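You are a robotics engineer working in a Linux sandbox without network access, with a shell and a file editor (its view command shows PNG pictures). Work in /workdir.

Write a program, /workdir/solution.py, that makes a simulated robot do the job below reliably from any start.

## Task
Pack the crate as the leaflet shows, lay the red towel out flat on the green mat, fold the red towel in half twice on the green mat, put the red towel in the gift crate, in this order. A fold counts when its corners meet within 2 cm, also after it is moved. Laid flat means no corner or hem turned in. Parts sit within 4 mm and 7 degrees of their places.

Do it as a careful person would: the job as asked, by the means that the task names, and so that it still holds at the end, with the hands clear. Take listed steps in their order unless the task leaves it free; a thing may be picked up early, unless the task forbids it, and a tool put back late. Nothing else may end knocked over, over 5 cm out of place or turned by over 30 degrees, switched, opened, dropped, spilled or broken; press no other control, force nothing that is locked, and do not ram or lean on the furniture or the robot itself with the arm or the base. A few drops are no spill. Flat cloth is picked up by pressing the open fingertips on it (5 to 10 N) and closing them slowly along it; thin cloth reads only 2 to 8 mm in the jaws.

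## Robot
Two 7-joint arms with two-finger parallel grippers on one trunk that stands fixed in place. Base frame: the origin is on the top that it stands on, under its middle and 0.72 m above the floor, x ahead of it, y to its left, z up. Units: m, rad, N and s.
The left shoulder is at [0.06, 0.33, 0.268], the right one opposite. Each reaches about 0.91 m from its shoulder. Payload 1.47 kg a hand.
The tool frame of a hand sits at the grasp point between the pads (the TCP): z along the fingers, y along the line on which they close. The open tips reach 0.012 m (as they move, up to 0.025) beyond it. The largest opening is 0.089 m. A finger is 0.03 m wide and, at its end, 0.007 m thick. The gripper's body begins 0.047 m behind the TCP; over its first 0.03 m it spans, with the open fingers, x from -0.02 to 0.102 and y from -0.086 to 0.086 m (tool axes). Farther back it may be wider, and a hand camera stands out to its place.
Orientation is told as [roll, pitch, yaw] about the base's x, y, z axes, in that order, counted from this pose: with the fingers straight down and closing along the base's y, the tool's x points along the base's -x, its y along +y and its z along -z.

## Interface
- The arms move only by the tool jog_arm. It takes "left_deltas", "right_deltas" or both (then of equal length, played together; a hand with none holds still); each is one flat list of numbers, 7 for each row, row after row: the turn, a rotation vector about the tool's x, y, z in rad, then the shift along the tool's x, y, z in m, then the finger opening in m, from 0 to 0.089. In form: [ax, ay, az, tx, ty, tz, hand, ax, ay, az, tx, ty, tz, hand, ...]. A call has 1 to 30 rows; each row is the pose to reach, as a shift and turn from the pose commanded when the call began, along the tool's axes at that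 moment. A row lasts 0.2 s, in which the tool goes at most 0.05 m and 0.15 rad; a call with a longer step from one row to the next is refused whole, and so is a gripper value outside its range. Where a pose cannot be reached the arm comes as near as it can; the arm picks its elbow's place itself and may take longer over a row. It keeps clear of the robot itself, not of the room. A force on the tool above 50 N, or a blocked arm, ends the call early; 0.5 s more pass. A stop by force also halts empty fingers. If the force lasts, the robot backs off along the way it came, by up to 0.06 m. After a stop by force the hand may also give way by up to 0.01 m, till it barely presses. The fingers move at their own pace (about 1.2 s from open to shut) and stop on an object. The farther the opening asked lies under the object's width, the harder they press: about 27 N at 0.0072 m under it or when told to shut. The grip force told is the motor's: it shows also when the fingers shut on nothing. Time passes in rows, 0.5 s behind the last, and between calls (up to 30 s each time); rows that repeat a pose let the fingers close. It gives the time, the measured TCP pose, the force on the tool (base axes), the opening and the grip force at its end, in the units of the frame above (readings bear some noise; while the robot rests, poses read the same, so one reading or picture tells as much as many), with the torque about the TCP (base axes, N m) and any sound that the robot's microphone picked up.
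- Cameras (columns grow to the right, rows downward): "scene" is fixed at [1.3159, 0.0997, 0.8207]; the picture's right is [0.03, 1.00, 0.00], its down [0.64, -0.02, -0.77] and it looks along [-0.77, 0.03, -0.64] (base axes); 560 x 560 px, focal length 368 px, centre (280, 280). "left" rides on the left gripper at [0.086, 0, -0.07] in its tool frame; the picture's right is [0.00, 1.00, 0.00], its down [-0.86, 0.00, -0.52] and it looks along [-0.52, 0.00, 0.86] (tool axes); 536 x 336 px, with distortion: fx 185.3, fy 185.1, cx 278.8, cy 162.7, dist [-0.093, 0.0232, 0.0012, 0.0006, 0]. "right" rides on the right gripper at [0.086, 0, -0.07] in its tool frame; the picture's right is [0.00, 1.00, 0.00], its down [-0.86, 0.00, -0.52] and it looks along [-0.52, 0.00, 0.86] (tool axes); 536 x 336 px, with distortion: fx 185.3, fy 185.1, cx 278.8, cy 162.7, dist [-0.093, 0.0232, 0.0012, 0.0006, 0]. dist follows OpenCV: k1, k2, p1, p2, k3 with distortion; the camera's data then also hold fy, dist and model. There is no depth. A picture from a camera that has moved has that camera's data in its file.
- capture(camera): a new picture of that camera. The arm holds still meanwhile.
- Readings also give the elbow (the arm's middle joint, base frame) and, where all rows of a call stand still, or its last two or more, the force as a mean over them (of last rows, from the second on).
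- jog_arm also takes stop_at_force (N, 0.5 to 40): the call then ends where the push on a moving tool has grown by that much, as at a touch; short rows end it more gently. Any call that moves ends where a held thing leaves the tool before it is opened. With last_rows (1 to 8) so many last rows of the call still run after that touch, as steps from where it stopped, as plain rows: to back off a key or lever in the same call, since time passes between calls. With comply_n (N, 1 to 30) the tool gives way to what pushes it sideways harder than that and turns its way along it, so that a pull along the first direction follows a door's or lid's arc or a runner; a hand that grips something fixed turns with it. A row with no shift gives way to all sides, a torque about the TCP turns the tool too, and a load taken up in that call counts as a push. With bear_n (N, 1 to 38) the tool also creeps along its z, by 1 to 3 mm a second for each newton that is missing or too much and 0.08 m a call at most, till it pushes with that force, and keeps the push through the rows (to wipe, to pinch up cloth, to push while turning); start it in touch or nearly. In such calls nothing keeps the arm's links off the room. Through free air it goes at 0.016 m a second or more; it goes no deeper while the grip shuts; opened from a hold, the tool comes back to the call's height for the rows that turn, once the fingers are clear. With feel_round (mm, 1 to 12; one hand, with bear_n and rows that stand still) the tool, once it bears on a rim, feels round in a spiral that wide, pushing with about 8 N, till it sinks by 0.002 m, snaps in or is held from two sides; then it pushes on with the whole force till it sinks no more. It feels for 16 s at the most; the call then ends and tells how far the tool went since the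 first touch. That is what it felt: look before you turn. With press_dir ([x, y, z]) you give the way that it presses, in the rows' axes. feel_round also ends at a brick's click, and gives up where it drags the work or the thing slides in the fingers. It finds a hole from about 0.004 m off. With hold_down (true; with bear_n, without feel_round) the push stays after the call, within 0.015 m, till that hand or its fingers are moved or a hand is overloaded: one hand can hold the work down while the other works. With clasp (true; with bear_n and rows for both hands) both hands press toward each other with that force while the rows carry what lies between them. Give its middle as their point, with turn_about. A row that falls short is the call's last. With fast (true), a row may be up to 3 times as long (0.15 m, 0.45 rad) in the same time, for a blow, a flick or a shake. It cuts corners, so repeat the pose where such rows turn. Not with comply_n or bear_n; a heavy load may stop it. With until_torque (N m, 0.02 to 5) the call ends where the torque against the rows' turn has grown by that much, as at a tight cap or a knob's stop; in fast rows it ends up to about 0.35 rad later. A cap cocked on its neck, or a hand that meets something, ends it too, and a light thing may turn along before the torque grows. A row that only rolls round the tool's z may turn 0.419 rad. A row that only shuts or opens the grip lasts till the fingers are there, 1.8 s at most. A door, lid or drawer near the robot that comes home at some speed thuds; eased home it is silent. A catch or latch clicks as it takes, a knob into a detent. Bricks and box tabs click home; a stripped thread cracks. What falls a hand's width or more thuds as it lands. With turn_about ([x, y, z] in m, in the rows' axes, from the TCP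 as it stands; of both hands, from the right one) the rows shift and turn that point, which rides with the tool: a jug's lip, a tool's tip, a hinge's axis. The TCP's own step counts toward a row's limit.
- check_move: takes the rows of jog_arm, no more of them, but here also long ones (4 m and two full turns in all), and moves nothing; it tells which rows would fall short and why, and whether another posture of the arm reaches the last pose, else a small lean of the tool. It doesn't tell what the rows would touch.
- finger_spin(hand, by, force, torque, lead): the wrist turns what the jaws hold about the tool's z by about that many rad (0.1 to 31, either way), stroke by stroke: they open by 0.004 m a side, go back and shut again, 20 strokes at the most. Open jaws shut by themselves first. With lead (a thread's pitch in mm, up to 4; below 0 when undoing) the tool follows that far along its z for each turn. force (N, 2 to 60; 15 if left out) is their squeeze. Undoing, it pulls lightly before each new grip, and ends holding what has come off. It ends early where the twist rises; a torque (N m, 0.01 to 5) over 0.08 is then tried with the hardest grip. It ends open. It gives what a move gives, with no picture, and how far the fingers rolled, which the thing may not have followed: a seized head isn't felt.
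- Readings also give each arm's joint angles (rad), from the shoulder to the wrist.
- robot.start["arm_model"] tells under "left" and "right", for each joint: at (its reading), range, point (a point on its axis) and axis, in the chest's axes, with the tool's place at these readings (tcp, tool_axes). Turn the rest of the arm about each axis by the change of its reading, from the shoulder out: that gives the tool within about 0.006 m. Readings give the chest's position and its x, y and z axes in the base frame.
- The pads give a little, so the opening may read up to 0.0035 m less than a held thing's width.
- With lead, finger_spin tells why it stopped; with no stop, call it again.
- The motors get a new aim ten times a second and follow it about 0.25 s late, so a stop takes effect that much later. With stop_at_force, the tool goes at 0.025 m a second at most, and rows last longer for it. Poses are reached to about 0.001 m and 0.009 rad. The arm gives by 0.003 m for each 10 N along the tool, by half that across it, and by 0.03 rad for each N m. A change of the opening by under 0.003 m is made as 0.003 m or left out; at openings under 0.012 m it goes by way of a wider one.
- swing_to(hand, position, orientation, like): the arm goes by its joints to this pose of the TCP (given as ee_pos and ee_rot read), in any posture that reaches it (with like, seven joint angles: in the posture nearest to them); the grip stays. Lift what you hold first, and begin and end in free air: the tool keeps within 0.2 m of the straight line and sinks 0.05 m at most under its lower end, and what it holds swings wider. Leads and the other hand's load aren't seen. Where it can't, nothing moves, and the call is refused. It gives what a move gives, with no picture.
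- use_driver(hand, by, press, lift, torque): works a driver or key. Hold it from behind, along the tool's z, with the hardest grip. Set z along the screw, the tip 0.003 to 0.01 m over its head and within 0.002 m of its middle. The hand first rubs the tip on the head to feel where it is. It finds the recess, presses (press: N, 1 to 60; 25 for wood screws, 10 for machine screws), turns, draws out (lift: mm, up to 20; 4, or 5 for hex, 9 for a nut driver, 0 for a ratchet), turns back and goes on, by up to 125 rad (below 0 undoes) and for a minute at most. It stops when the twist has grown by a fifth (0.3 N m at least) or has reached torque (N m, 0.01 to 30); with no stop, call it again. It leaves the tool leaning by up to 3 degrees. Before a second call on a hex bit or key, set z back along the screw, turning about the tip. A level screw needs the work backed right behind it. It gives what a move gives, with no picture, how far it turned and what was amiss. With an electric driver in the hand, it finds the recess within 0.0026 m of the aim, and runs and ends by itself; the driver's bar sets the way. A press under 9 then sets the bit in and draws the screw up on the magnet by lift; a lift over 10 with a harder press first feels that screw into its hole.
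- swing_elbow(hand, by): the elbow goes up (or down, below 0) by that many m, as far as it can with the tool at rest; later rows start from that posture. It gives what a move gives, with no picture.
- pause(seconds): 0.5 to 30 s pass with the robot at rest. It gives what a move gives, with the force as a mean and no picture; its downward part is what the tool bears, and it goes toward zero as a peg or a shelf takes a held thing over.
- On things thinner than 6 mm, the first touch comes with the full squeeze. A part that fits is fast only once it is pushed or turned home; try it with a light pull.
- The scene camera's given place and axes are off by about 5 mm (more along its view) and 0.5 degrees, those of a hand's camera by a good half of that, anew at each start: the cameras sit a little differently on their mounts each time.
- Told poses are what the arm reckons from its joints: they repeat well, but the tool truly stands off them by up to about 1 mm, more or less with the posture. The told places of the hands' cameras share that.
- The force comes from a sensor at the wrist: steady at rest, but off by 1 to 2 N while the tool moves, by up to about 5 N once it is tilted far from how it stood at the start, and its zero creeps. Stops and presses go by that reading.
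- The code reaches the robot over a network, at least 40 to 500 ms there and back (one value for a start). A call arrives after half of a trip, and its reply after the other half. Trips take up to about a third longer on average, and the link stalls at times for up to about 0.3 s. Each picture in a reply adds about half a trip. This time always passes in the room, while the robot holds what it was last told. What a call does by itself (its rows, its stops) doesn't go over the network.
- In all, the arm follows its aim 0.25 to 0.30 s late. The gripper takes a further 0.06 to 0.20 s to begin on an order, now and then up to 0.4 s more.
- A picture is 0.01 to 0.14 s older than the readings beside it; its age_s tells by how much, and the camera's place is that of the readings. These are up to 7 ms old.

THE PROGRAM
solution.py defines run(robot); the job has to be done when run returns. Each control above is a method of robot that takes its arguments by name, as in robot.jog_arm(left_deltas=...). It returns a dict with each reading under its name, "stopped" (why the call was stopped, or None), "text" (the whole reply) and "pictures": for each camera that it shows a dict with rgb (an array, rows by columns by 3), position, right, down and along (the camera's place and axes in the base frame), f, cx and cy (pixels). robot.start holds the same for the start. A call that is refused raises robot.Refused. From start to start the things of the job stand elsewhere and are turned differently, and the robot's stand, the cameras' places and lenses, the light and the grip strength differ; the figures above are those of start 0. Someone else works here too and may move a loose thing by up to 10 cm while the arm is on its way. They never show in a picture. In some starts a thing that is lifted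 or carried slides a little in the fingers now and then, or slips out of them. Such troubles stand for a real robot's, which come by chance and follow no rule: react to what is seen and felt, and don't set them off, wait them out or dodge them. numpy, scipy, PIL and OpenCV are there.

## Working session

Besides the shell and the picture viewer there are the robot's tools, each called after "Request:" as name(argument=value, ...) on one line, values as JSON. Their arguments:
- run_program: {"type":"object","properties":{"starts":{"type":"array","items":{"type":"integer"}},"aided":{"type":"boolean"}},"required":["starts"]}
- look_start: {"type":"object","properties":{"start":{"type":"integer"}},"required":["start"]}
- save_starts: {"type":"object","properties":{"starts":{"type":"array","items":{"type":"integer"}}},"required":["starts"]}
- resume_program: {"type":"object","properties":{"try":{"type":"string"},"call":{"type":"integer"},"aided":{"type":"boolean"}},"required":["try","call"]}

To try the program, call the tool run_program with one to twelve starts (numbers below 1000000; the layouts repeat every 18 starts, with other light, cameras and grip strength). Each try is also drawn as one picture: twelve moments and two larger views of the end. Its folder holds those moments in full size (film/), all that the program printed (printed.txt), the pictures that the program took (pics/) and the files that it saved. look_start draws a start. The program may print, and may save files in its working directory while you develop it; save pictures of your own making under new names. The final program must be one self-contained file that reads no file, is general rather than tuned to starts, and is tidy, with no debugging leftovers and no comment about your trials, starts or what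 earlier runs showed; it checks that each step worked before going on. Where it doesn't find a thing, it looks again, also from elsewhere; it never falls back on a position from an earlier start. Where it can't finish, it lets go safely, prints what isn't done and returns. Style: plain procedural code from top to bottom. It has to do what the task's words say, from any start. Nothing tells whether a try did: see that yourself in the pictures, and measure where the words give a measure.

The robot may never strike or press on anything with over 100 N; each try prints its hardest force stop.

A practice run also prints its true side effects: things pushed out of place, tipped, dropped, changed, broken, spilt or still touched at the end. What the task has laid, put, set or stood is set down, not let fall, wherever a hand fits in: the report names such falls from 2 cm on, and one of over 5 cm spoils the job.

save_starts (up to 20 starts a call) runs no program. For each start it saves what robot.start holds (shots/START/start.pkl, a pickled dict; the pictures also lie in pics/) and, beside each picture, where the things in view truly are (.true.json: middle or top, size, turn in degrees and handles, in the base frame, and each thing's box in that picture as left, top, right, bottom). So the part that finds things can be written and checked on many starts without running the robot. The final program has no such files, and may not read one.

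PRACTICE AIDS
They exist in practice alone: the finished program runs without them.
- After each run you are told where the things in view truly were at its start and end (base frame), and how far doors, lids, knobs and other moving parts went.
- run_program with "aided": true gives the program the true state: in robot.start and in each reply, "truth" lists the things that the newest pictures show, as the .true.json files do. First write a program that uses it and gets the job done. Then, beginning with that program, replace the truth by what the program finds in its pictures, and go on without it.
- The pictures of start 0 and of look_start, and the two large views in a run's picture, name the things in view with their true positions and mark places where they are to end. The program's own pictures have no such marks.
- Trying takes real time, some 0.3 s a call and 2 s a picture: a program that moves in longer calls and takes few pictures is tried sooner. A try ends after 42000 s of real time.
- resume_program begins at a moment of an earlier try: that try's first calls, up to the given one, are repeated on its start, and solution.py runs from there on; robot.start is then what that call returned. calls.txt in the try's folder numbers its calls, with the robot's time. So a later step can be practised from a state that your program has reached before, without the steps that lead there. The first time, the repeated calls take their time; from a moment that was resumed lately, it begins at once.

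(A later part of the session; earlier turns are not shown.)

```bash
cd /workdir; diff <(cat bak/151/*.py 2>/dev/null || cat bak/151/src/*.py) <(cat src/*.py) | head -220; ls bak/151
```

```text
1a2
> import time
1566,1567c1567,1568
<     most = 0.66 if not level else 0.675 if hand == "right" and abs(facing @ out) > 0.3 else 0.71
<     for more in sorted(np.arange(-1.3, 1.31, 0.05), key=lambda more: abs(more - 0.01)):
---
>     reaches = [0.66] if not level else [0.675, 0.71] if hand == "right" and abs(facing @ out) > 0.3 else [0.71]
>     for most, more in product(reaches, sorted(np.arange(-1.3, 1.31, 0.05), key=lambda more: abs(more - 0.01))):
1755c1756
< PATIENCE = 2400.0    # seconds from the start after which the towel is not taken up again
---
> PATIENCE = 6000.0    # seconds from the start after which the towel is not taken up again
1757c1758
< FLAT = np.array([0.0108, 0.0108, 0.012, 0.017])      # the faults that an end of a flat towel may seem to have
---
> FLAT = np.array([0.0098, 0.0098, 0.012, 0.017])      # the faults that an end of a flat towel may seem to have
1761a1763,1766
> def out_of_time():
>     return time.time() - state["began"] > PATIENCE
> 
> 
1946,1949c1951,1955
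<     """Whether a hem lies at its full length between two clean corners."""
<     misfits = left[2], right[2] or 1.0
<     return (norm(left[0] - right[0]) > TOWEL[0] - 0.016 and max(misfits) < 0.2 and sum(misfits) < 0.3
<             and abs(left[1] @ right[1]) < 0.55)
---
>     """Whether a hem lies at its full length between two clean corners, where the fingers can close across it."""
>     hem, misfits = left[0] - right[0], (left[2], right[2] or 1.0)
>     far = max(abs(np.cross(unit(hem), end[0] - SHOULDER[hand])[2]) for hand, end in zip(HANDS, (left, right)))
>     return (-0.016 < norm(hem) - TOWEL[0] < 0.006 and max(misfits) < 0.2 and sum(misfits) < 0.3
>             and abs(left[1] @ right[1]) < 0.55 and far < 0.715)
1986,1987c1992,1994
<     """The pose in which the shut fingers just touch the mat at a spot."""
<     axes = reaching(hand, at_height(spot, 0.03), facing)
---
>     """The pose in which the shut fingers just touch the mat at a spot; leaning ones do so with their lower edge."""
>     axes = reaching(hand, at_height(spot, 0.03) - 0.008 * along(bearing_of(hand, spot)), facing)
>     spot = spot + 0.011 * np.clip(axes[2, 0] / 0.2, -1, 1) * axes[:, 0]
2012,2013c2019,2023
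< def draw_along(hand, spot, shift):
<     """Draws the cloth along the mat by shift, with the shut fingers pressed on a spot."""
---
> def draw_along(hand, spot, shift, slanting=False):
>     """Draws the cloth along the mat by shift, with the shut fingers pressed on a spot.
> 
>     With slanting they come down against that way, which opens a tip that curls under.
>     """
2015,2016c2025,2030
<     approach(hand, place - shift + 0.04 * UP, axes, 0.0)
<     descend(hand, place[2] - 0.008, 2.0, step=0.002)
---
>     start = place + 0.6 * shift if slanting else place - shift
>     approach(hand, start + 0.04 * UP, axes, 0.0)
>     if slanting:
>         move(hand, start + 0.016 * UP, step=0.01)
>         move(hand, place - shift + 0.006 * UP, step=0.004)
>     descend(hand, place[2] - 0.008, 2.0, step=0.0015)
2018c2032
<     note("drawn", hand, mm(spot), mm(spot + shift), corners())
---
>     note("drawn", hand, mm(spot), mm(spot + shift), slanting, corners())
2034c2048
<     return near, far, np.r_[gaps, TOWEL[1] - norm(far - near), mat_place(far)[1] - MAT_SIZE[1] / 2]
---
>     return np.array([near, far]), np.r_[gaps, TOWEL[1] - norm(far - near), mat_place(far)[1] - MAT_SIZE[1] / 2]
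2037,2045c2051,2061
< def touch_up(side, near, far, faults, number):
<     """Smooths one end of the spread towel: what is turned in is stroked outward, a pleat is drawn apart."""
<     near_hand = "left" if side > 0 else "right"
<     far_hand = "left" if base_in_way() else near_hand
<     across, inward, amiss, (narrow, over) = unit(far - near), way(-side, 0), faults > SMOOTH, faults[2:]
<     room = mat_place(near)[1] + (0.112 if near_hand == "left" and base_in_way() else 0.145)
<     if narrow > 0.02 and number % 2:
<         stroke_out(near_hand, near - narrow * across + 0.008 * inward, across + 0.3 * inward, 0.022 + 1.8 * narrow)
<     elif amiss[2:].any() and room > 0.008:
---
> def corner_hand(side, end):
>     return "left" if side > 0 or (end > 0 and base_in_way()) else "right"
> 
> 
> def widen(side, near, far, narrow, over, turned_in):
>     """Brings an end of the towel to its width and onto the mat: a hem is stroked out, a pleat is drawn apart."""
>     hand, across, inward = corner_hand(side, -1), unit(far - near), way(-side, 0)
>     room = mat_place(near)[1] + (0.11 if hand == "left" and base_in_way() else 0.145)
>     if turned_in and narrow > 0.02:
>         stroke_out(hand, near - narrow * across + 0.008 * inward, across + 0.3 * inward, 0.025 + 1.8 * narrow)
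>     elif room > 0.008 and (room > narrow - 0.008 or over + narrow > 0.012):
2047,2054c2063,2102
<         draw_along(near_hand, near + 0.012 * across + 0.02 * inward, -shift * across)
<     elif amiss[2]:
<         draw_along(far_hand, far - 0.015 * across + 0.025 * inward, narrow * across)
<     else:
<         if amiss[0]:
<             stroke_out(near_hand, near + 0.008 * inward, across + 0.3 * inward, 0.045)
<         if amiss[1]:
<             stroke_out(far_hand, far + 0.008 * inward, 0.3 * inward - across, 0.045)
---
>         draw_along(hand, near + 0.01 * across + 0.02 * inward, -shift * across)
>     elif narrow > 0.008:
>         draw_along(corner_hand(side, 1), far - 0.015 * across + 0.025 * inward, narrow * across)
> 
> 
> def open_tip(side, end, corner, under):
>     """Lays a tip flat that curls under, or up."""
>     hand, inward = corner_hand(side, end), unit(way(-side, -end))
>     if not under:
>         stroke_out(hand, corner + way(-0.008 * side, 0), way(-0.3 * side, -end), 0.045)
>     elif distance_of(hand, corner) > 0.087:
>         draw_along(hand, corner + 0.03 * inward, -0.015 * inward, slanting=True)
> 
> 
> def smooth_out(view):
>     """Touches up the spread towel; tells whether it then lies flat on the mat, and gives its last map.
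> 
>     A tip that curls up seems to lack less from over the middle. The third time, the other remedy is tried.
>     """
>     for number in range(TOUCH_UPS + 1):
>         if not spread_out(*view[:2], (0.02, 0.04), 0.05):
>             break
>         tips, faults = map(np.array, zip(measure_end(1), measure_end(-1)))
>         note("gaps", *np.round(faults * 1e3).astype(int))
>         amiss = faults > (FLAT if number else SMOOTH)
>         if not amiss.any():
>             hems = np.linalg.norm(tips[0] - tips[1], axis=1)
>             return hems.min() > TOWEL[0] - 0.02 and spread_out(*view[:2], 0.016, 0.018), view
>         if number == TOUCH_UPS:
>             break
>         for side, corners_here, faults_here, amiss_here in zip((1, -1), tips, faults, amiss):
>             if amiss_here[2:].any():
>                 widen(side, *corners_here, *faults_here[2:], (faults[:, 2].min() > 0.02) != (number == 2))
>                 continue
>             for end, corner, gap, wrong in zip((-1, 1), corners_here, faults_here, amiss_here):
>                 if wrong:
>                     under = measure_corner(*view[:2], (side, end))[1] > max(gap - 0.0035, 0.0085)
>                     open_tip(side, end, corner, under != (number == 2))
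>         view = towel_map()
>     return False, view
2068c2116
<     touched, lays, troubles, failed = 0, 0, 0, False
---
>     lays, troubles, failed = 0, 0, False
2074,2087c2122,2125
<             view = cells, cloth, _ = towel_map(0.03 if held else 0.0)
<             if not held and spread_out(cells, cloth, (0.02, 0.04), 0.05):
<                 ends = {side: measure_end(side) for side in (1, -1)}
<                 amiss = [side for side in ends if (ends[side][2] > (FLAT if touched else SMOOTH)).any()]
<                 note("gaps", *[np.round(ends[side][2] * 1e3).astype(int) for side in ends])
<                 if not amiss and spread_out(cells, cloth, 0.016, 0.018):
<                     return view
<                 if amiss and touched < TOUCH_UPS:
<                     touched += 1
<                     for side in amiss:
<                         touch_up(side, *ends[side], touched)
<                     continue
<             touched, lays, hem = 0, lays + 1, open_hem(*view)
<             if state["now"]["time_s"] > PATIENCE:
---
>             flat, view = (False, towel_map(0.03)) if held else smooth_out(towel_map())
>             if flat:
>                 return view
>             if out_of_time():
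2089a2128
>             lays, hem = lays + 1, open_hem(*view)
2195c2234
<     """Presses the open corner flat for a while, coming from inside: the topmost tip tends to curl up."""
---
>     """Presses the open corner flat, coming from inside: the topmost tip tends to curl up."""
2201d2239
<     state["now"] = state["robot"].pause(seconds=4.0)
2323c2361
<             if state["now"]["time_s"] > PATIENCE:
---
>             if out_of_time():
2344c2382
<                  places={}, feet={}, tried=[], chance=np.random.default_rng(0))
---
>                  places={}, feet={}, tried=[], chance=np.random.default_rng(0), began=time.time())
a_motion.py
b_vision.py
c_things.py
d_pack.py
e_towel.py
f_fold.py
g_run.py
```

```bash
cd /workdir; mkdir -p bak/152; cp src/*.py bak/152/; cp final.py solution.py; cp final.py bak/152/solution_152.txt; grep -n "time" verbose.py | head; md5sum solution.py
```

```text
5:spy=spy.replace("t=time.time(); s.n+=1","t=time.time(); s.n+=1\n            if t-T0[0]>%d: raise TimeoutError('practice time is up')"%(60*int(sys.argv[1])))
8:import time,pickle,traceback
32:    T0[0]=time.time()
36:    note('END',round((time.time()-T0[0])/60),'min',time.strftime('%H:%M'))
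dd7f11c99c2b78ef1734905dd7c4cfe0  solution.py
```

Request:
run_program(starts=[2012,2013,2014,2015,2016,2017,2018,2019,2020,2021,2022,2023], aided=false)

```text
start 2012: the program ran to its end; ended at 881 s after 449 calls; force stops 0; side effects: none; picture: runs/152_start2012/film.png
truly, at the start (base frame, m): long divider middle [0.544, 0.056, 0.031], turned -135.0 degrees; short divider middle [0.47, 0.067, 0.031], turned -135.0 degrees; short divider middle [0.428, 0.11, 0.031], turned -135.0 degrees; greeting board middle [0.527, 0.166, 0.049], turned 135.0 degrees; tea tin middle [0.607, 0.26, 0.035], turned 34.0 degrees; candle tin middle [0.764, 0.031, 0.031], turned -167.0 degrees; cocoa tin middle [0.657, 0.188, 0.033], turned 3.0 degrees; red towel middle [0.329, 0.382, 0.025], its own corners [[0.359, 0.404, 0.008], [0.248, 0.409, 0.004], [0.371, 0.319, 0.042], [0.462, 0.299, 0.004]], 23% lying open; green mat top [0.29, 0.368, 0.003], turned 135.0 degrees; gift crate top [0.064, 0.686, 0.005], turned 135.0 degrees; gift crate leaflet middle [0.383, -0.117, 0.133], turned 135.0 degrees
truly, at the end (base frame, m): long divider middle [-0.005, 0.62, 0.03], turned -45.0 degrees; short divider middle [0.0, 0.568, 0.03], turned -134.0 degrees; short divider middle [-0.056, 0.622, 0.03], turned -135.0 degrees; greeting board middle [-0.067, 0.555, 0.065], turned -45.0 degrees; tea tin middle [0.025, 0.533, 0.04], turned -154.0 degrees; candle tin middle [-0.033, 0.59, 0.036], turned -99.0 degrees; cocoa tin middle [-0.089, 0.645, 0.038], turned 151.0 degrees; red towel middle [0.063, 0.693, 0.009], its own corners [[0.179, 0.675, 0.012], [0.172, 0.677, 0.008], [0.174, 0.677, 0.006], [0.177, 0.676, 0.016]], 26% lying open; green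 mat top [0.29, 0.368, 0.003], turned 135.0 degrees; gift crate top [0.063, 0.688, 0.005], turned 135.0 degrees; gift crate middle [0.032, 0.656, 0.021], turned 135.0 degrees; gift crate leaflet middle [0.383, -0.117, 0.133], turned 135.0 degrees

start 2013: the program ran to its end; ended at 1639 s after 915 calls; force stops 0; side effects: none; picture: runs/152_start2013/film.png
truly, at the start (base frame, m): long divider middle [0.544, 0.056, 0.031], turned -135.0 degrees; short divider middle [0.47, 0.067, 0.031], turned -135.0 degrees; short divider middle [0.428, 0.11, 0.031], turned -135.0 degrees; greeting board middle [0.527, 0.166, 0.049], turned 135.0 degrees; tea tin middle [0.567, 0.003, 0.035], turned 98.0 degrees; candle tin middle [0.682, 0.178, 0.031], turned -45.0 degrees; cocoa tin middle [0.608, 0.266, 0.033], turned 116.0 degrees; red towel middle [0.324, 0.374, 0.022], its own corners [[0.344, 0.394, 0.006], [0.254, 0.425, 0.004], [0.362, 0.321, 0.033], [0.409, 0.277, 0.004]], 27% lying open; green mat top [0.29, 0.368, 0.003], turned 135.0 degrees; gift crate top [0.064, 0.686, 0.005], turned 135.0 degrees; gift crate leaflet middle [0.378, -0.154, 0.133], turned 140.0 degrees
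truly, at the end (base frame, m): long divider middle [-0.004, 0.618, 0.03], turned -45.0 degrees; short divider middle [-0.001, 0.567, 0.03], turned -135.0 degrees; short divider middle [-0.055, 0.622, 0.03], turned -135.0 degrees; greeting board middle [-0.065, 0.557, 0.065], turned -45.0 degrees; tea tin middle [0.025, 0.532, 0.04], turned -94.0 degrees; candle tin middle [-0.033, 0.59, 0.036], turned 103.0 degrees; cocoa tin middle [-0.089, 0.646, 0.038], turned -93.0 degrees; red towel middle [0.314, 0.372, 0.004], its own corners [[0.284, 0.608, 0.004], [0.55, 0.313, 0.004], [0.34, 0.135, 0.011], [0.087, 0.42, 0.004]], 100% lying open; green mat top [0.29, 0.368, 0.003], turned 135.0 degrees; gift crate top [0.064, 0.686, 0.005], turned 135.0 degrees; gift crate leaflet middle [0.378, -0.154, 0.133], turned 140.0 degrees; gift crate middle [0.032, 0.654, 0.021], turned 135.0 degrees
Once more: the fingers missed the cocoa tin
Once more: the left arm does not reach that far
Once more: the left arm does not reach that far
Once more: the left arm does not reach that far
Once more: the left arm does not reach that far
Once more: the left arm does not reach that far
With the towel: the left arm does not reach that far
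Once more: the left arm does not reach that far
Once more: the left arm does not reach that far
Once more: the left arm does not reach that far
Once more: the left arm does not reach that far
Once more: the left arm does not reach that far
With the towel: the left arm does not reach that far
Once more: the left arm does not reach that far
Once more: the left arm does not reach that far
Once more: the left arm does not reach that far
Once more: the left arm does not reach that far
Once more: the left arm does not reach that far
With the towel: the left arm does not reach that far
Once more: the left arm does not reach that far
Once more: the left arm does not reach that far
Once more: the left arm does not reach that far
Once more: the left arm does not reach that far
Once more: the left arm does not reach that far
With the towel: the left arm does not reach that far
Once more: the left arm does not reach that far
Once more: the left arm does not reach that far
Once more: the left arm does not reach that far
Once more: the left arm does not reach that far
Once more: the left arm does not reach that far
With the towel: the left arm does not reach that far
Once more: the left arm does not reach that far
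Once more: the left arm does not reach that far
Once more: the left arm does not reach that far
Once more: the left arm does not reach that far
Once more: the left arm does not reach that far
With the towel: the left arm does not reach that far
Not done: spreading, folding and packing the towel (the towel did not come to lie folded in the crate).

start 2014: the program ran to its end; ended at 1085 s after 569 calls; force stops 0; side effects: none; picture: runs/152_start2014/film.png
truly, at the start (base frame, m): long divider middle [0.544, 0.056, 0.031], turned -135.0 degrees; short divider middle [0.47, 0.067, 0.031], turned -135.0 degrees; short divider middle [0.428, 0.11, 0.031], turned -135.0 degrees; greeting board middle [0.527, 0.166, 0.049], turned 135.0 degrees; tea tin middle [0.686, 0.038, 0.035], turned 82.0 degrees; candle tin middle [0.783, 0.156, 0.031], turned 81.0 degrees; cocoa tin middle [0.554, -0.029, 0.033], turned -95.0 degrees; red towel middle [0.318, 0.314, 0.026], its own corners [[0.338, 0.298, 0.004], [0.245, 0.392, 0.004], [0.336, 0.247, 0.035], [0.406, 0.223, 0.004]], 22% lying open; green mat top [0.29, 0.368, 0.003], turned 135.0 degrees; gift crate top [0.064, 0.686, 0.005], turned 135.0 degrees; gift crate leaflet middle [0.41, -0.147, 0.133], turned 136.0 degrees; gift crate middle [0.032, 0.654, 0.021], turned 135.0 degrees
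truly, at the end (base frame, m): long divider middle [-0.005, 0.621, 0.03], turned -44.0 degrees; short divider middle [-0.001, 0.569, 0.03], turned -134.0 degrees; short divider middle [-0.057, 0.623, 0.03], turned -134.0 degrees; greeting board middle [-0.068, 0.556, 0.065], turned -44.0 degrees; tea tin middle [0.024, 0.534, 0.04], turned -118.0 degrees; candle tin middle [-0.034, 0.591, 0.036], turned -129.0 degrees; cocoa tin middle [-0.091, 0.648, 0.038], turned 75.0 degrees; red towel middle [0.076, 0.687, 0.009], its own corners [[0.19, 0.665, 0.007], [0.184, 0.654, 0.006], [0.177, 0.646, 0.007], [0.186, 0.667, 0.006]], 27% lying open; green mat top [0.29, 0.368, 0.003], turned 135.0 degrees; gift crate top [0.062, 0.689, 0.005], turned 136.0 degrees; gift crate leaflet middle [0.41, -0.147, 0.133], turned 136.0 degrees; gift crate middle [0.031, 0.657, 0.021], turned 136.0 degrees

start 2015: the program ran to its end; ended at 1791 s after 838 calls; force stops 0; side effects: none; picture: runs/152_start2015/film.png
truly, at the start (base frame, m): long divider middle [0.544, 0.056, 0.031], turned -135.0 degrees; short divider middle [0.47, 0.067, 0.031], turned -135.0 degrees; short divider middle [0.428, 0.11, 0.031], turned -135.0 degrees; greeting board middle [0.527, 0.166, 0.049], turned 135.0 degrees; tea tin middle [0.575, -0.041, 0.035], turned 79.0 degrees; candle tin middle [0.65, 0.231, 0.031], turned -139.0 degrees; cocoa tin middle [0.563, 0.267, 0.033], turned 103.0 degrees; red towel middle [0.26, 0.365, 0.026], its own corners [[0.28, 0.357, 0.004], [0.183, 0.413, 0.004], [0.295, 0.301, 0.034], [0.329, 0.28, 0.004]], 23% lying open; green mat top [0.29, 0.368, 0.003], turned 135.0 degrees; gift crate top [0.064, 0.686, 0.005], turned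 135.0 degrees; gift crate leaflet middle [0.383, -0.15, 0.133], turned 137.0 degrees
truly, at the end (base frame, m): long divider middle [-0.004, 0.619, 0.03], turned -45.0 degrees; short divider middle [-0.001, 0.567, 0.03], turned -134.0 degrees; short divider middle [-0.057, 0.622, 0.03], turned -134.0 degrees; greeting board middle [-0.066, 0.556, 0.065], turned -44.0 degrees; tea tin middle [0.025, 0.534, 0.04], turned -69.0 degrees; candle tin middle [-0.033, 0.59, 0.036], turned 5.0 degrees; cocoa tin middle [-0.089, 0.647, 0.038], turned -144.0 degrees; red towel middle [0.066, 0.699, 0.009], its own corners [[0.18, 0.688, 0.013], [0.177, 0.689, 0.006], [0.177, 0.685, 0.009], [0.178, 0.688, 0.01]], 26% lying open; green mat top [0.29, 0.368, 0.003], turned 135.0 degrees; gift crate top [0.063, 0.688, 0.005], turned 136.0 degrees; gift crate leaflet middle [0.382, -0.15, 0.133], turned 137.0 degrees; gift crate middle [0.031, 0.656, 0.021], turned 136.0 degrees
Once more: stopped in row 5 (left hand): the held thing left the tool; the commanded pose is now the measured one
Once more: stopped in row 8 (left hand): the held thing left the tool; the commanded pose is now the measured one
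Once more: stopped in row 17 (left hand): the held thing left the tool; the commanded pose is now the measured one

start 2016: the program ran to its end; ended at 1191 s after 597 calls; force stops 0; side effects: none; picture: runs/152_start2016/film.png
truly, at the start (base frame, m): long divider middle [0.544, 0.056, 0.031], turned -135.0 degrees; short divider middle [0.47, 0.067, 0.031], turned -135.0 degrees; short divider middle [0.428, 0.11, 0.031], turned -135.0 degrees; greeting board middle [0.527, 0.166, 0.049], turned 135.0 degrees; tea tin middle [0.68, 0.007, 0.035], turned -120.0 degrees; candle tin middle [0.754, 0.131, 0.031], turned 161.0 degrees; cocoa tin middle [0.668, 0.228, 0.033], turned 122.0 degrees; red towel middle [0.336, 0.376, 0.029], its own corners [[0.353, 0.35, 0.004], [0.265, 0.429, 0.004], [0.355, 0.317, 0.061], [0.426, 0.279, 0.004]], 21% lying open; green mat top [0.29, 0.368, 0.003], turned 135.0 degrees; gift crate top [0.064, 0.686, 0.005], turned 135.0 degrees; gift crate leaflet middle [0.383, -0.144, 0.133], turned 133.0 degrees
truly, at the end (base frame, m): long divider middle [-0.004, 0.618, 0.03], turned -45.0 degrees; short divider middle [0.0, 0.566, 0.03], turned -134.0 degrees; short divider middle [-0.056, 0.621, 0.03], turned -135.0 degrees; greeting board middle [-0.065, 0.556, 0.065], turned -45.0 degrees; tea tin middle [0.025, 0.533, 0.04], turned -91.0 degrees; candle tin middle [-0.032, 0.589, 0.036], turned -49.0 degrees; cocoa tin middle [-0.089, 0.646, 0.038], turned 20.0 degrees; red towel middle [0.063, 0.693, 0.009], its own corners [[0.177, 0.671, 0.011], [0.173, 0.677, 0.008], [0.174, 0.676, 0.006], [0.175, 0.674, 0.017]], 27% lying open; green mat top [0.29, 0.368, 0.003], turned 135.0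 degrees; gift crate top [0.063, 0.687, 0.005], turned 135.0 degrees; gift crate leaflet middle [0.383, -0.144, 0.133], turned 133.0 degrees; gift crate middle [0.032, 0.655, 0.021], turned 135.0 degrees
Once more: stopped in row 22 (left hand): the held thing left the tool; the commanded pose is now the measured one
Once more: stopped in row 6 (left hand): the held thing left the tool; the commanded pose is now the measured one
Once more: stopped in row 5 (left hand): the held thing left the tool; the commanded pose is now the measured one
Once more: stopped in row 6 (left hand): the held thing left the tool; the commanded pose is now the measured one

start 2017: the simulator could not run this start; take another

start 2018: the program ran to its end; ended at 955 s after 417 calls; force stops 0; side effects: none; picture: runs/152_start2018/film.png
truly, at the start (base frame, m): long divider middle [0.544, 0.056, 0.031], turned -135.0 degrees; short divider middle [0.47, 0.067, 0.031], turned -135.0 degrees; short divider middle [0.428, 0.11, 0.031], turned -135.0 degrees; greeting board middle [0.527, 0.166, 0.049], turned 135.0 degrees; tea tin middle [0.655, 0.223, 0.035], turned 138.0 degrees; candle tin middle [0.712, 0.157, 0.031], turned -137.0 degrees; cocoa tin middle [0.63, -0.013, 0.033], turned -48.0 degrees; red towel middle [0.321, 0.337, 0.024], its own corners [[0.337, 0.36, 0.01], [0.214, 0.341, 0.004], [0.396, 0.326, 0.04], [0.473, 0.302, 0.004]], 24% lying open; green mat top [0.29, 0.368, 0.003], turned 135.0 degrees; gift crate top [0.064, 0.686, 0.005], turned 135.0 degrees; gift crate leaflet middle [0.38, -0.133, 0.133], turned 132.0 degrees
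truly, at the end (base frame, m): long divider middle [-0.005, 0.619, 0.03], turned -44.0 degrees; short divider middle [-0.002, 0.568, 0.03], turned -134.0 degrees; short divider middle [-0.057, 0.622, 0.03], turned -135.0 degrees; greeting board middle [-0.068, 0.555, 0.065], turned -44.0 degrees; tea tin middle [0.024, 0.534, 0.04], turned -62.0 degrees; candle tin middle [-0.032, 0.591, 0.036], turned 14.0 degrees; cocoa tin middle [-0.091, 0.647, 0.038], turned 117.0 degrees; red towel middle [0.061, 0.693, 0.008], its own corners [[0.175, 0.673, 0.008], [0.172, 0.678, 0.008], [0.172, 0.679, 0.006], [0.175, 0.675, 0.009]], 27% lying open; green mat top [0.29, 0.368, 0.003], turned 135.0 degrees; gift crate top [0.062, 0.688, 0.005], turned 136.0 degrees; gift crate middle [0.031, 0.656, 0.021], turned 136.0 degrees; gift crate leaflet middle [0.38, -0.133, 0.133], turned 132.0 degrees

start 2019: the program ran to its end; ended at 1342 s after 646 calls; force stops 0; side effects: none; picture: runs/152_start2019/film.png
truly, at the start (base frame, m): long divider middle [0.544, 0.056, 0.031], turned -135.0 degrees; short divider middle [0.47, 0.067, 0.031], turned -135.0 degrees; short divider middle [0.428, 0.11, 0.031], turned -135.0 degrees; greeting board middle [0.527, 0.166, 0.049], turned 135.0 degrees; tea tin middle [0.704, 0.18, 0.035], turned 71.0 degrees; candle tin middle [0.596, 0.281, 0.031], turned -21.0 degrees; cocoa tin middle [0.632, 0.0, 0.033], turned 160.0 degrees; red towel middle [0.345, 0.393, 0.025], its own corners [[0.369, 0.409, 0.005], [0.255, 0.412, 0.004], [0.386, 0.334, 0.051], [0.486, 0.324, 0.004]], 22% lying open; green mat top [0.29, 0.368, 0.003], turned 135.0 degrees; gift crate top [0.064, 0.686, 0.005], turned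 135.0 degrees; gift crate leaflet middle [0.363, -0.118, 0.133], turned 138.0 degrees
truly, at the end (base frame, m): long divider middle [-0.006, 0.62, 0.03], turned -45.0 degrees; short divider middle [-0.002, 0.568, 0.03], turned -134.0 degrees; short divider middle [-0.057, 0.623, 0.03], turned -134.0 degrees; greeting board middle [-0.066, 0.559, 0.065], turned -45.0 degrees; tea tin middle [0.023, 0.535, 0.04], turned -141.0 degrees; candle tin middle [-0.034, 0.591, 0.036], turned 120.0 degrees; cocoa tin middle [-0.089, 0.646, 0.038], turned -35.0 degrees; red towel middle [0.062, 0.695, 0.008], its own corners [[0.174, 0.68, 0.008], [0.175, 0.676, 0.015], [0.176, 0.675, 0.012], [0.174, 0.68, 0.01]], 26% lying open; green mat top [0.29, 0.368, 0.003], turned 135.0 degrees; gift crate top [0.062, 0.688, 0.005], turned 135.0 degrees; gift crate middle [0.031, 0.656, 0.021], turned 135.0 degrees; gift crate leaflet middle [0.363, -0.118, 0.133], turned 138.0 degrees

start 2020: the program ran to its end; ended at 1239 s after 549 calls; force stops 0; side effects: none; picture: runs/152_start2020/film.png
truly, at the start (base frame, m): long divider middle [0.544, 0.056, 0.031], turned -135.0 degrees; short divider middle [0.47, 0.067, 0.031], turned -135.0 degrees; short divider middle [0.428, 0.11, 0.031], turned -135.0 degrees; greeting board middle [0.527, 0.166, 0.049], turned 135.0 degrees; tea tin middle [0.633, 0.214, 0.035], turned 68.0 degrees; candle tin middle [0.66, 0.045, 0.031], turned -8.0 degrees; cocoa tin middle [0.594, 0.297, 0.033], turned 142.0 degrees; red towel middle [0.341, 0.31, 0.024], its own corners [[0.371, 0.285, 0.006], [0.25, 0.334, 0.004], [0.396, 0.256, 0.041], [0.481, 0.24, 0.004]], 23% lying open; green mat top [0.29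, 0.368, 0.003], turned 135.0 degrees; gift crate top [0.064, 0.686, 0.005], turned 135.0 degrees; gift crate leaflet middle [0.378, -0.112, 0.133], turned 135.0 degrees
truly, at the end (base frame, m): long divider middle [-0.004, 0.619, 0.03], turned -44.0 degrees; short divider middle [-0.001, 0.568, 0.03], turned -135.0 degrees; short divider middle [-0.057, 0.622, 0.03], turned -134.0 degrees; greeting board middle [-0.065, 0.557, 0.065], turned -44.0 degrees; tea tin middle [0.024, 0.533, 0.04], turned 179.0 degrees; candle tin middle [-0.032, 0.587, 0.036], turned 151.0 degrees; cocoa tin middle [-0.09, 0.645, 0.038], turned -79.0 degrees; red towel middle [0.062, 0.692, 0.009], its own corners [[0.174, 0.669, 0.01], [0.173, 0.669, 0.006], [0.174, 0.669, 0.008], [0.148, 0.686, 0.009]], 26% lying open; green mat top [0.29, 0.368, 0.003], turned 135.0 degrees; gift crate top [0.062, 0.688, 0.005], turned 136.0 degrees; gift crate middle [0.031, 0.656, 0.021], turned 136.0 degrees; gift crate leaflet middle [0.378, -0.112, 0.133], turned 135.0 degrees
Once more: the fingers missed the tea tin

start 2021: the program ran to its end; ended at 632 s after 345 calls; force stops 0; side effects: none; picture: runs/152_start2021/film.png
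truly, at the start (base frame, m): long divider middle [0.544, 0.056, 0.031], turned -135.0 degrees; short divider middle [0.47, 0.067, 0.031], turned -135.0 degrees; short divider middle [0.428, 0.11, 0.031], turned -135.0 degrees; greeting board middle [0.527, 0.166, 0.049], turned 135.0 degrees; tea tin middle [0.586, -0.022, 0.035], turned -142.0 degrees; candle tin middle [0.58, 0.261, 0.031], turned -117.0 degrees; cocoa tin middle [0.718, 0.091, 0.033], turned 60.0 degrees; red towel middle [0.299, 0.305, 0.024], its own corners [[0.327, 0.315, 0.004], [0.226, 0.309, 0.004], [0.358, 0.266, 0.037], [0.448, 0.267, 0.004]], 23% lying open; green mat top [0.29, 0.368, 0.003], turned 135.0 degrees; gift crate top [0.064, 0.686, 0.005], turned 135.0 degrees; gift crate leaflet middle [0.391, -0.132, 0.133], turned 136.0 degrees
truly, at the end (base frame, m): long divider middle [-0.004, 0.616, 0.03], turned -45.0 degrees; short divider middle [0.47, 0.066, 0.031], turned -135.0 degrees; short divider middle [0.489, 0.128, 0.034], turned -75.0 degrees; greeting board middle [0.513, 0.178, 0.049], turned 135.0 degrees; tea tin middle [0.586, -0.022, 0.035], turned -142.0 degrees; candle tin middle [0.58, 0.261, 0.031], turned -117.0 degrees; cocoa tin middle [0.718, 0.091, 0.033], turned 60.0 degrees; red towel middle [0.299, 0.305, 0.024], its own corners [[0.327, 0.315, 0.004], [0.226, 0.309, 0.004], [0.358, 0.266, 0.037], [0.448, 0.267, 0.004]], 23% lying open; green mat top [0.29, 0.368, 0.003], turned 135.0 degrees; gift crate top [0.064, 0.684, 0.005], turned 135.0 degrees; gift crate middle [0.032, 0.652, 0.021], turned 135.0 degrees; gift crate leaflet middle [0.391, -0.132, 0.133], turned 136.0 degrees
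Once more: stopped in row 7 (left hand): the held thing left the tool; the commanded pose is now the measured one
Once more: the fingers met something at the first short divider
Once more: the fingers met something at the first short divider
Once more: the fingers met something at the first short divider
Once more: the fingers met something at the first short divider
Once more: the fingers met something at the first short divider
Once more: the fingers met something at the first short divider
Once more: the fingers met something at the first short divider
Once more: the fingers met something at the first short divider
Not done: packing the crate, and spreading, folding and packing the towel (the fingers met something at the first short divider).

start 2022: the program ran to its end; ended at 932 s after 520 calls; force stops 0; side effects: none; picture: runs/152_start2022/film.png
truly, at the start (base frame, m): long divider middle [0.544, 0.056, 0.031], turned -135.0 degrees; short divider middle [0.47, 0.067, 0.031], turned -135.0 degrees; short divider middle [0.428, 0.11, 0.031], turned -135.0 degrees; greeting board middle [0.527, 0.166, 0.049], turned 135.0 degrees; tea tin middle [0.659, 0.205, 0.035], turned 63.0 degrees; candle tin middle [0.732, 0.087, 0.031], turned -92.0 degrees; cocoa tin middle [0.581, 0.294, 0.033], turned 139.0 degrees; red towel middle [0.275, 0.424, 0.024], its own corners [[0.296, 0.447, 0.008], [0.186, 0.438, 0.004], [0.331, 0.379, 0.041], [0.411, 0.383, 0.004]], 23% lying open; green mat top [0.29, 0.368, 0.003], turned 135.0 degrees; gift crate top [0.064, 0.686, 0.005], turned 135.0 degrees; gift crate leaflet middle [0.354, -0.123, 0.133], turned 142.0 degrees
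truly, at the end (base frame, m): long divider middle [-0.004, 0.619, 0.03], turned -45.0 degrees; short divider middle [-0.001, 0.566, 0.03], turned -134.0 degrees; short divider middle [-0.056, 0.621, 0.03], turned -134.0 degrees; greeting board middle [-0.067, 0.554, 0.065], turned -45.0 degrees; tea tin middle [0.024, 0.533, 0.04], turned -150.0 degrees; candle tin middle [-0.033, 0.588, 0.036], turned 57.0 degrees; cocoa tin middle [-0.089, 0.644, 0.038], turned -82.0 degrees; red towel middle [0.063, 0.694, 0.009], its own corners [[0.179, 0.673, 0.012], [0.174, 0.686, 0.008], [0.172, 0.685, 0.006], [0.171, 0.675, 0.018]], 26% lying open; green mat top [0.29, 0.368, 0.003], turned 135.0 degrees; gift crate top [0.063, 0.687, 0.005], turned 135.0 degrees; gift crate middle [0.031, 0.655, 0.021], turned 135.0 degrees; gift crate leaflet middle [0.354, -0.123, 0.133], turned 142.0 degrees
Once more: stopped in row 5 (left hand): the held thing left the tool; the commanded pose is now the measured one
Once more: the left arm does not reach that far

start 2023: the program ran to its end; ended at 2631 s after 1213 calls; force stops 0; side effects: none; picture: runs/152_start2023/film.png
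truly, at the start (base frame, m): long divider middle [0.65, -0.345, 0.031], turned 180.0 degrees; short divider middle [0.58, -0.285, 0.031], turned -180.0 degrees; short divider middle [0.58, -0.225, 0.031], turned -180.0 degrees; greeting board middle [0.69, -0.255, 0.049], turned 90.0 degrees; tea tin middle [0.806, -0.333, 0.035], turned 111.0 degrees; candle tin middle [0.635, -0.418, 0.031], turned 14.0 degrees; cocoa tin middle [0.758, -0.226, 0.033], turned 87.0 degrees; red towel middle [0.648, 0.08, 0.027], its own corners [[0.683, 0.072, 0.004], [0.615, 0.154, 0.004], [0.63, 0.007, 0.049], [0.678, -0.069, 0.004]], 21% lying open; green mat top [0.665, 0.055, 0.003], turned 90.0 degrees; gift crate top [0.73, 0.44, 0.005], turned 90.0 degrees; gift crate leaflet middle [0.432, -0.325, 0.136], turned 89.0 degrees
truly, at the end (base frame, m): long divider middle [0.626, 0.438, 0.03], turned 90.0 degrees; short divider middle [0.593, 0.399, 0.03], turned -180.0 degrees; short divider middle [0.591, 0.476, 0.03], turned -179.0 degrees; greeting board middle [0.539, 0.437, 0.065], turned 90.0 degrees; tea tin middle [0.585, 0.357, 0.04], turned 156.0 degrees; candle tin middle [0.585, 0.438, 0.036], turned 100.0 degrees; cocoa tin middle [0.584, 0.517, 0.038], turned 117.0 degrees; red towel middle [0.635, 0.024, 0.018], its own corners [[0.604, -0.087, 0.004], [0.753, 0.162, 0.004], [0.713, 0.092, 0.01], [0.532, -0.112, 0.004]], 33% lying open; green mat top [0.665, 0.055, 0.003], turned 90.0 degrees; gift crate top [0.722, 0.438, 0.005], turned 90.0 degrees; gift crate leaflet middle [0.43, -0.327, 0.134], turned 91.0 degrees; round stamp middle [0.26, 0.63, 0.016], turned -90.0 degrees; folded blue t-shirt middle [0.083, 0.553, 0.031], turned -89.0 degrees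; folded blue t-shirt middle [0.094, 0.546, 0.01], turned -91.0 degrees
Once more: stopped in row 29 (left hand): the held thing left the tool; the commanded pose is now the measured one
Once more: stopped in row 4 (right hand): the held thing left the tool; the commanded pose is now the measured one
Once more: stopped in row 9 (left hand): the held thing left the tool; the commanded pose is now the measured one
Once more: stopped in row 6 (right hand): the held thing left the tool; the commanded pose is now the measured one
Once more: stopped in row 6 (left hand): the held thing left the tool; the commanded pose is now the measured one
Once more: stopped in row 12 (left hand): the held thing left the tool; the commanded pose is now the measured one
Once more: the fingers missed the second short divider
Once more: the crate was lost from sight
Once more: the towel could not be carried on
Once more: the right arm does not reach that far
Once more: the right arm does not reach that far
Once more: the right arm does not reach that far
Once more: the right arm does not reach that far
With the towel: the right arm does not reach that far
With the towel: the right arm does not reach that far
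With the towel: the right arm does not reach that far
With the towel: the right arm does not reach that far
With the towel: the right arm does not reach that far
With the towel: the right arm does not reach that far
Not done: spreading, folding and packing the towel (the towel did not come to lie folded in the crate).
The right hand stays where it is: the right arm does not reach that far.
```

```bash
cd /workdir; cat src/a_motion.py
```

```text
"""Packs the gift crate, lays the towel flat, folds it twice and puts it into the crate."""
import time
from itertools import product

import cv2
import numpy as np
from scipy import ndimage
from scipy.optimize import least_squares
from scipy.spatial.transform import Rotation
from scipy.special import expit

UP = np.array([0.0, 0.0, 1.0])
DOWN_POSE = np.diag([-1.0, 1.0, -1.0])      # tool axes at roll = pitch = yaw = 0
CAMERA_AT = np.array([0.086, 0.0, -0.07])   # hand camera, in the tool frame
HANDS = ("left", "right")
OTHER = {"left": "right", "right": "left"}
SHOULDER = {"left": np.array([0.06, 0.33, 0.268]), "right": np.array([0.06, -0.33, 0.268])}
JOINT_SENSE = {"left": -1, "right": 1}     # the arms mirror each other
OPEN = 0.089
WRIST = 0.247          # how far the wrist lies behind the grasp point
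CARRY_HEIGHT = 0.19    # of a hand that takes a part over the others
SAFE_HEIGHT = 0.34     # of a hand that passes over the leaflet

state = {}      # the robot, its last readings, the openings asked and what was found so far


class Trouble(Exception):
    """A step could not be finished."""


# ---------------------------------------------------------------- geometry

def turn(vector):
    return cv2.Rodrigues(np.asarray(vector, float))[0]


def turn_between(a, b):
    """Rotation vector, in base axes, that takes the axes a to the axes b."""
    return Rotation.from_matrix(b @ a.T).as_rotvec()


def along(angle):
    return np.array([np.cos(angle), np.sin(angle), 0.0])


def heading(vector):
    return np.arctan2(vector[1], vector[0])


def norm(vector):
    return float(np.linalg.norm(vector))


def unit(vector):
    return vector / max(norm(vector), 1e-9)


def wrap(angle, period=2 * np.pi):
    return (angle + period / 2) % period - period / 2


def at_height(point, z):
    return np.array([point[0], point[1], z])


def beside(point, start, end):
    """How far a point lies from the stretch between two others, seen from above."""
    out, stretch = point[:2] - start[:2], end[:2] - start[:2]
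    return norm(out - np.clip(out @ unit(stretch), 0, norm(stretch)) * unit(stretch))


def tool_axes(yaw, lean=(0, 0, 0)):
    """Fingers down at that yaw, then tipped toward the level vector lean by its length."""
    return turn(np.cross(lean, UP)) @ turn(yaw * UP) @ DOWN_POSE


def yaw_and_lean(axes):
    fingers = axes[:, 2]
    lean = unit(at_height(fingers, 0)) * np.arccos(np.clip(-fingers[2], -1, 1))
    return heading(-(turn(np.cross(UP, lean)) @ axes)[:, 0]), lean


# ---------------------------------------------------------------- moving the arms

def pose(hand):
    now = state["now"]
    axes = Rotation.from_euler("xyz", now[hand + "_ee_rot"]).as_matrix() @ DOWN_POSE
    return np.array(now[hand + "_ee_pos"]), axes


def aim(hand):
    return state["aim"].get(hand) or pose(hand)


def opening(hand):
    return state["now"][hand + "_gripper_width"]


def grip_force(hand):
    return state["now"][hand + "_grip_force"]


def force(hand):
    return np.array(state["now"][hand + "_force"])


def wrench(hand):
    return np.array([state["now"][hand + "_force"], state["now"][hand + "_ft_torque"]])


def tip_length(width):
    """How far the fingertips reach beyond the grasp point at an opening."""
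    return np.interp(width, [0.015, 0.03, 0.045, 0.06, 0.075, OPEN], [0.025, 0.0247, 0.0235, 0.0212, 0.0172, 0.012])


def bearing_of(hand, place):
    return heading(place[:2] - SHOULDER[hand][:2])


def distance_of(hand, place):
    return norm(place[:2] - SHOULDER[hand][:2])


def wrist_reach(hand, place, axes):
    return norm(place - WRIST * axes[:, 2] - SHOULDER[hand])


def cramped(hand, place, axes):
    """Whether a pose brings the wrist so near the shoulder that the elbow has to swing down."""
    return wrist_reach(hand, place, axes) < 0.2


def deltas(hand, rows):
    """Rows of (place, axes, opening) in the form that the arm takes; turns may pass half a round."""
    (here, axes), flat, last = aim(hand), [], np.zeros(3)
    for place, row_axes, width in rows:
        twist = axes.T @ turn_between(axes, row_axes)
        last = min(twist, twist - 2 * np.pi * unit(twist), key=lambda other: norm(other - last))
        flat += [*last, *(axes.T @ (place - here)), width]
    return {hand + "_deltas": [float(value) for value in flat]}


def play(paths, **options):
    """Runs rows of (place, axes[, opening]) for one or both hands; tells whether it was stopped."""
    if any(cramped(hand, *row[:2]) and not cramped(hand, *aim(hand)) for hand in paths for row in paths[hand]):
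        raise Trouble("a hand would come too near its own base")
    count = max(len(rows) for rows in paths.values())
    for first in range(0, count, 30):
        orders = {}
        for hand, rows in paths.items():
            part = []
            for row in (rows + rows[-1:] * count)[first:min(first + 30, count)]:
                if len(row) > 2:
                    state["asked"][hand] = row[2]
                part.append((*row[:2], state["asked"][hand]))
            orders.update(deltas(hand, part))
            state["aim"][hand] = part[-1][:2]
        state["now"] = state["robot"].jog_arm(**orders, **options)
        for hand in paths:
            follow_aim(hand, bool(state["now"]["stopped"] or "bear_n" in options))
        if state["now"]["stopped"] or "out of reach" in state["now"]["text"]:
            return True
    return False


def follow_aim(hand, lost):
    """Keeps track of the commanded pose, which the readings only show in coarse steps."""
    (place, axes), (true_place, true_axes) = aim(hand), pose(hand)
    shift, twist = true_place - place, turn_between(axes, true_axes)
    lost = lost or norm(shift) > 0.01 or norm(twist) > 0.06
    share = 1.0 if lost else 0.2 if norm(force(hand)) < 1.5 else 0.0
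    state["aim"][hand] = place + share * shift, turn(share * twist) @ axes


def line(start, end, step=0.04, count=None):
    shift, twist = end[0] - start[0], turn_between(start[1], end[1])
    count = count or int(max(norm(shift) / step, norm(twist) / 0.13)) + 1
    return [(start[0] + shift * k / count, turn(twist * k / count) @ start[1])
            for k in range(1, count + 1)]


def polar(hand, place, axes):
    """A pose about the shoulder. The yaw is counted so that the last joint never meets its stop."""
    out = place - SHOULDER[hand]
    bearing = heading(out)
    yaw, lean = yaw_and_lean(axes)
    return np.r_[norm(out[:2]), bearing, place[2], (yaw - bearing) % (2 * np.pi),
                 (turn(-bearing * UP) @ lean)[:2]]


def arc(hand, start, end, straight=False):
    """Rows that lead round the arm's own base; with straight, they leave the line only where the base is near."""
    a, b = polar(hand, *start), polar(hand, *end)
    wrist = np.pi - JOINT_SENSE[hand] * state["now"][hand + "_joint angles"][6]
    a[3] = wrist + wrap(a[3] - wrist)
    for count in range(1, 300):
        rows = []
        for k in range(count + 1):
            reach, bearing, z, yaw, lean_x, lean_y = a + (b - a) * k / count
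            if straight:
                chord = start[0] + (end[0] - start[0]) * k / count
                reach, bearing = max(distance_of(hand, chord), min(reach, 0.28)), bearing_of(hand, chord)
            rows.append((at_height(SHOULDER[hand] + reach * along(bearing), z),
                         tool_axes(yaw + bearing, turn(bearing * UP) @ [lean_x, lean_y, 0])))
        if all(norm(q[0] - p[0]) < 0.04 and norm(turn_between(p[1], q[1])) < 0.13
               for p, q in zip(rows, rows[1:])):
            return rows[1:]


def move(hand, place, axes=None, width=None, step=0.04, **options):
    if width is not None:
        state["asked"][hand] = width
    start = aim(hand)
    return play({hand: line(start, (place, start[1] if axes is None else axes), step)}, **options)


def drawn_in(hand, place, axes, most=0.7):
    """A pose, drawn toward the base if the arm would else be stretched."""
    while wrist_reach(hand, place, axes) > most and distance_of(hand, place) > 0.3:
        place = place - 0.01 * along(bearing_of(hand, place))
    return place, axes


def raised(hand, place, axes, height):
    return drawn_in(hand, at_height(place, max(height, place[2])), axes, max(0.66, wrist_reach(hand, place, axes)))


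def travel(hand, place, axes, height=None, width=None):
    """Up to a clear height, round the base, and down to the place. A part is carried over the table."""
    if width is not None:
        state["asked"][hand] = width
    mend_posture(hand)
    start = aim(hand)
    if height is None:
        height = max(CARRY_HEIGHT, start[0][2])
    lifted, above = raised(hand, *start, height), raised(hand, place, axes, height)
    rows = line(start, lifted) if height > start[0][2] + 0.002 else []
    rows += arc(hand, lifted, above, straight=bool(state["places"]) and grip_force(hand) > 5)
    rows += line(above, (place, axes)) if above[0][2] > place[2] + 0.002 else []
    if play({hand: rows}):
        raise Trouble(state["now"]["stopped"] or f"the {hand} arm does not reach that far")
    raise_elbow(hand)


def descend(hand, z, touch, step=0.005):
    """Straight down to z, or till the push has grown by touch; tells whether it met something."""
    place, axes = aim(hand)
    touched = move(hand, at_height(place, z), step=step, stop_at_force=touch)
    if touched:
        place, axes = line((place, axes), pose(hand), count=2)[0]
        state["aim"][hand] = at_height(place, pose(hand)[0][2]), axes
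    return touched


def rise(hand, z):
    move(hand, at_height(aim(hand)[0], max(z, aim(hand)[0][2])))


def set_fingers(hand, width):
    play({hand: [(*aim(hand), width)]})


def can_reach(hand, place, axes):
    rows = arc(hand, aim(hand), (at_height(place, max(place[2], 0.15)), axes))
    rows = rows[::-1][::len(rows) // 10 + 1][::-1] + [(place, axes)]
    orders = deltas(hand, [(*row, state["asked"][hand]) for row in rows])
    return "short" not in state["robot"].check_move(**orders)["text"]


def wrist_turn(hand, place, yaw):
    """How far a yaw at that place turns the wrist from the middle of its range."""
    return abs(wrap(yaw - bearing_of(hand, place) - np.pi))


def come_to_rest(hand):
    """An arm that has swung by its joints still moves a little when the call ends."""
    state["now"] = state["robot"].pause(seconds=1.0)
    follow_aim(hand, True)


def raise_elbow(hand):
    """Brings an elbow that has swung out sideways back over the line from shoulder to wrist."""
    place, axes = pose(hand)
    sideways = np.cross(UP, unit(at_height(place - WRIST * axes[:, 2] - SHOULDER[hand], 0)))
    if abs((np.array(state["now"][hand + "_elbow"]) - SHOULDER[hand]) @ sideways) > 0.06:
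        state["robot"].swing_elbow(hand=hand, by=0.3)
        come_to_rest(hand)


def mend_posture(hand):
    """Turns back an upper arm that has swung round its shoulder: from there the elbow would sink."""
    if abs(state["now"][hand + "_joint angles"][2]) < np.pi / 2:
        return
    out = at_height(aim(hand)[0] - SHOULDER[hand], 0)
    rise(hand, 0.2)
    move(hand, aim(hand)[0] + max(0.0, 0.34 - norm(out)) * unit(out))
    now, joints = state["now"], state["now"][hand + "_joint angles"]
    like = [float(JOINT_SENSE[hand] * heading(out)), 0.0, 0.0, joints[3], 0.0, joints[5], joints[6]]
    try:
        state["robot"].swing_to(hand=hand, position=list(now[hand + "_ee_pos"]),
                                orientation=list(now[hand + "_ee_rot"]), like=like)
    except state["robot"].Refused:
        return
    come_to_rest(hand)
```

```bash
cd /workdir/runs; ls 152_start2013 152_start2017 2>&1| head -20; wc -l 152_start2013/calls.txt; tail -40 152_start2013/calls.txt | cut -c1-220; echo; tail -50 152_start2023/calls.txt | cut -c1-220
```

```text
ls: cannot access '152_start2017': No such file or directory
152_start2013:
calls.txt
film
film.png
pics
printed.txt
solution.py
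915 152_start2013/calls.txt
876 1569.9 s capture
877 1573.2 s jog_arm
878 1574.7 s swing_elbow
879 1576.3 s pause
880 1576.4 s capture
881 1580.6 s jog_arm
882 1582.0 s jog_arm
883 1584.1 s jog_arm
884 1585.7 s jog_arm
885 1588.4 s jog_arm
886 1588.5 s capture
887 1591.1 s jog_arm
888 1592.5 s swing_elbow
889 1594.1 s pause
890 1594.2 s capture
891 1597.5 s jog_arm
892 1599.0 s swing_elbow
893 1600.6 s pause
894 1600.7 s capture
895 1605.0 s jog_arm
896 1606.7 s jog_arm
897 1608.0 s jog_arm
898 1609.4 s jog_arm
899 1612.3 s jog_arm
900 1612.4 s capture
901 1614.1 s jog_arm
902 1615.5 s swing_elbow
903 1617.0 s pause
904 1617.1 s capture
905 1620.3 s jog_arm
906 1621.6 s swing_elbow
907 1623.2 s pause
908 1623.3 s capture
909 1627.6 s jog_arm
910 1628.5 s jog_arm
911 1631.2 s jog_arm
912 1632.6 s jog_arm
913 1634.1 s jog_arm
914 1635.7 s jog_arm
915 1638.5 s jog_arm

1164 2535.3 s jog_arm
1165 2535.6 s capture
1166 2537.8 s jog_arm
1167 2538.1 s capture
1168 2541.7 s jog_arm
1169 2544.9 s jog_arm
1170 2547.8 s jog_arm
1171 2553.4 s jog_arm
1172 2554.4 s jog_arm
1173 2560.3 s jog_arm
1174 2561.5 s jog_arm
1175 2562.9 s jog_arm
1176 2563.9 s jog_arm
1177 2570.0 s jog_arm
1178 2572.8 s pause
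1179 2576.2 s jog_arm
1180 2576.5 s capture
1181 2578.3 s jog_arm
1182 2578.6 s capture
1183 2580.1 s jog_arm
1184 2580.4 s capture
1185 2582.0 s jog_arm
1186 2582.3 s capture
1187 2583.6 s jog_arm
1188 2583.9 s capture
1189 2585.4 s jog_arm
1190 2587.2 s jog_arm
1191 2590.2 s jog_arm
1192 2593.4 s jog_arm
1193 2594.8 s jog_arm
1194 2601.5 s jog_arm
1195 2602.9 s jog_arm
1196 2604.3 s jog_arm
1197 2606.2 s jog_arm
1198 2607.7 s jog_arm
1199 2609.1 s jog_arm
1200 2610.3 s jog_arm
1201 2611.5 s jog_arm
1202 2612.5 s jog_arm
1203 2613.6 s jog_arm
1204 2614.7 s jog_arm
1205 2615.7 s jog_arm
1206 2617.0 s jog_arm
1207 2618.6 s jog_arm
1208 2619.8 s jog_arm
1209 2620.8 s jog_arm
1210 2621.9 s jog_arm
1211 2623.2 s jog_arm
1212 2630.2 s jog_arm
1213 2631.2 s jog_arm
```

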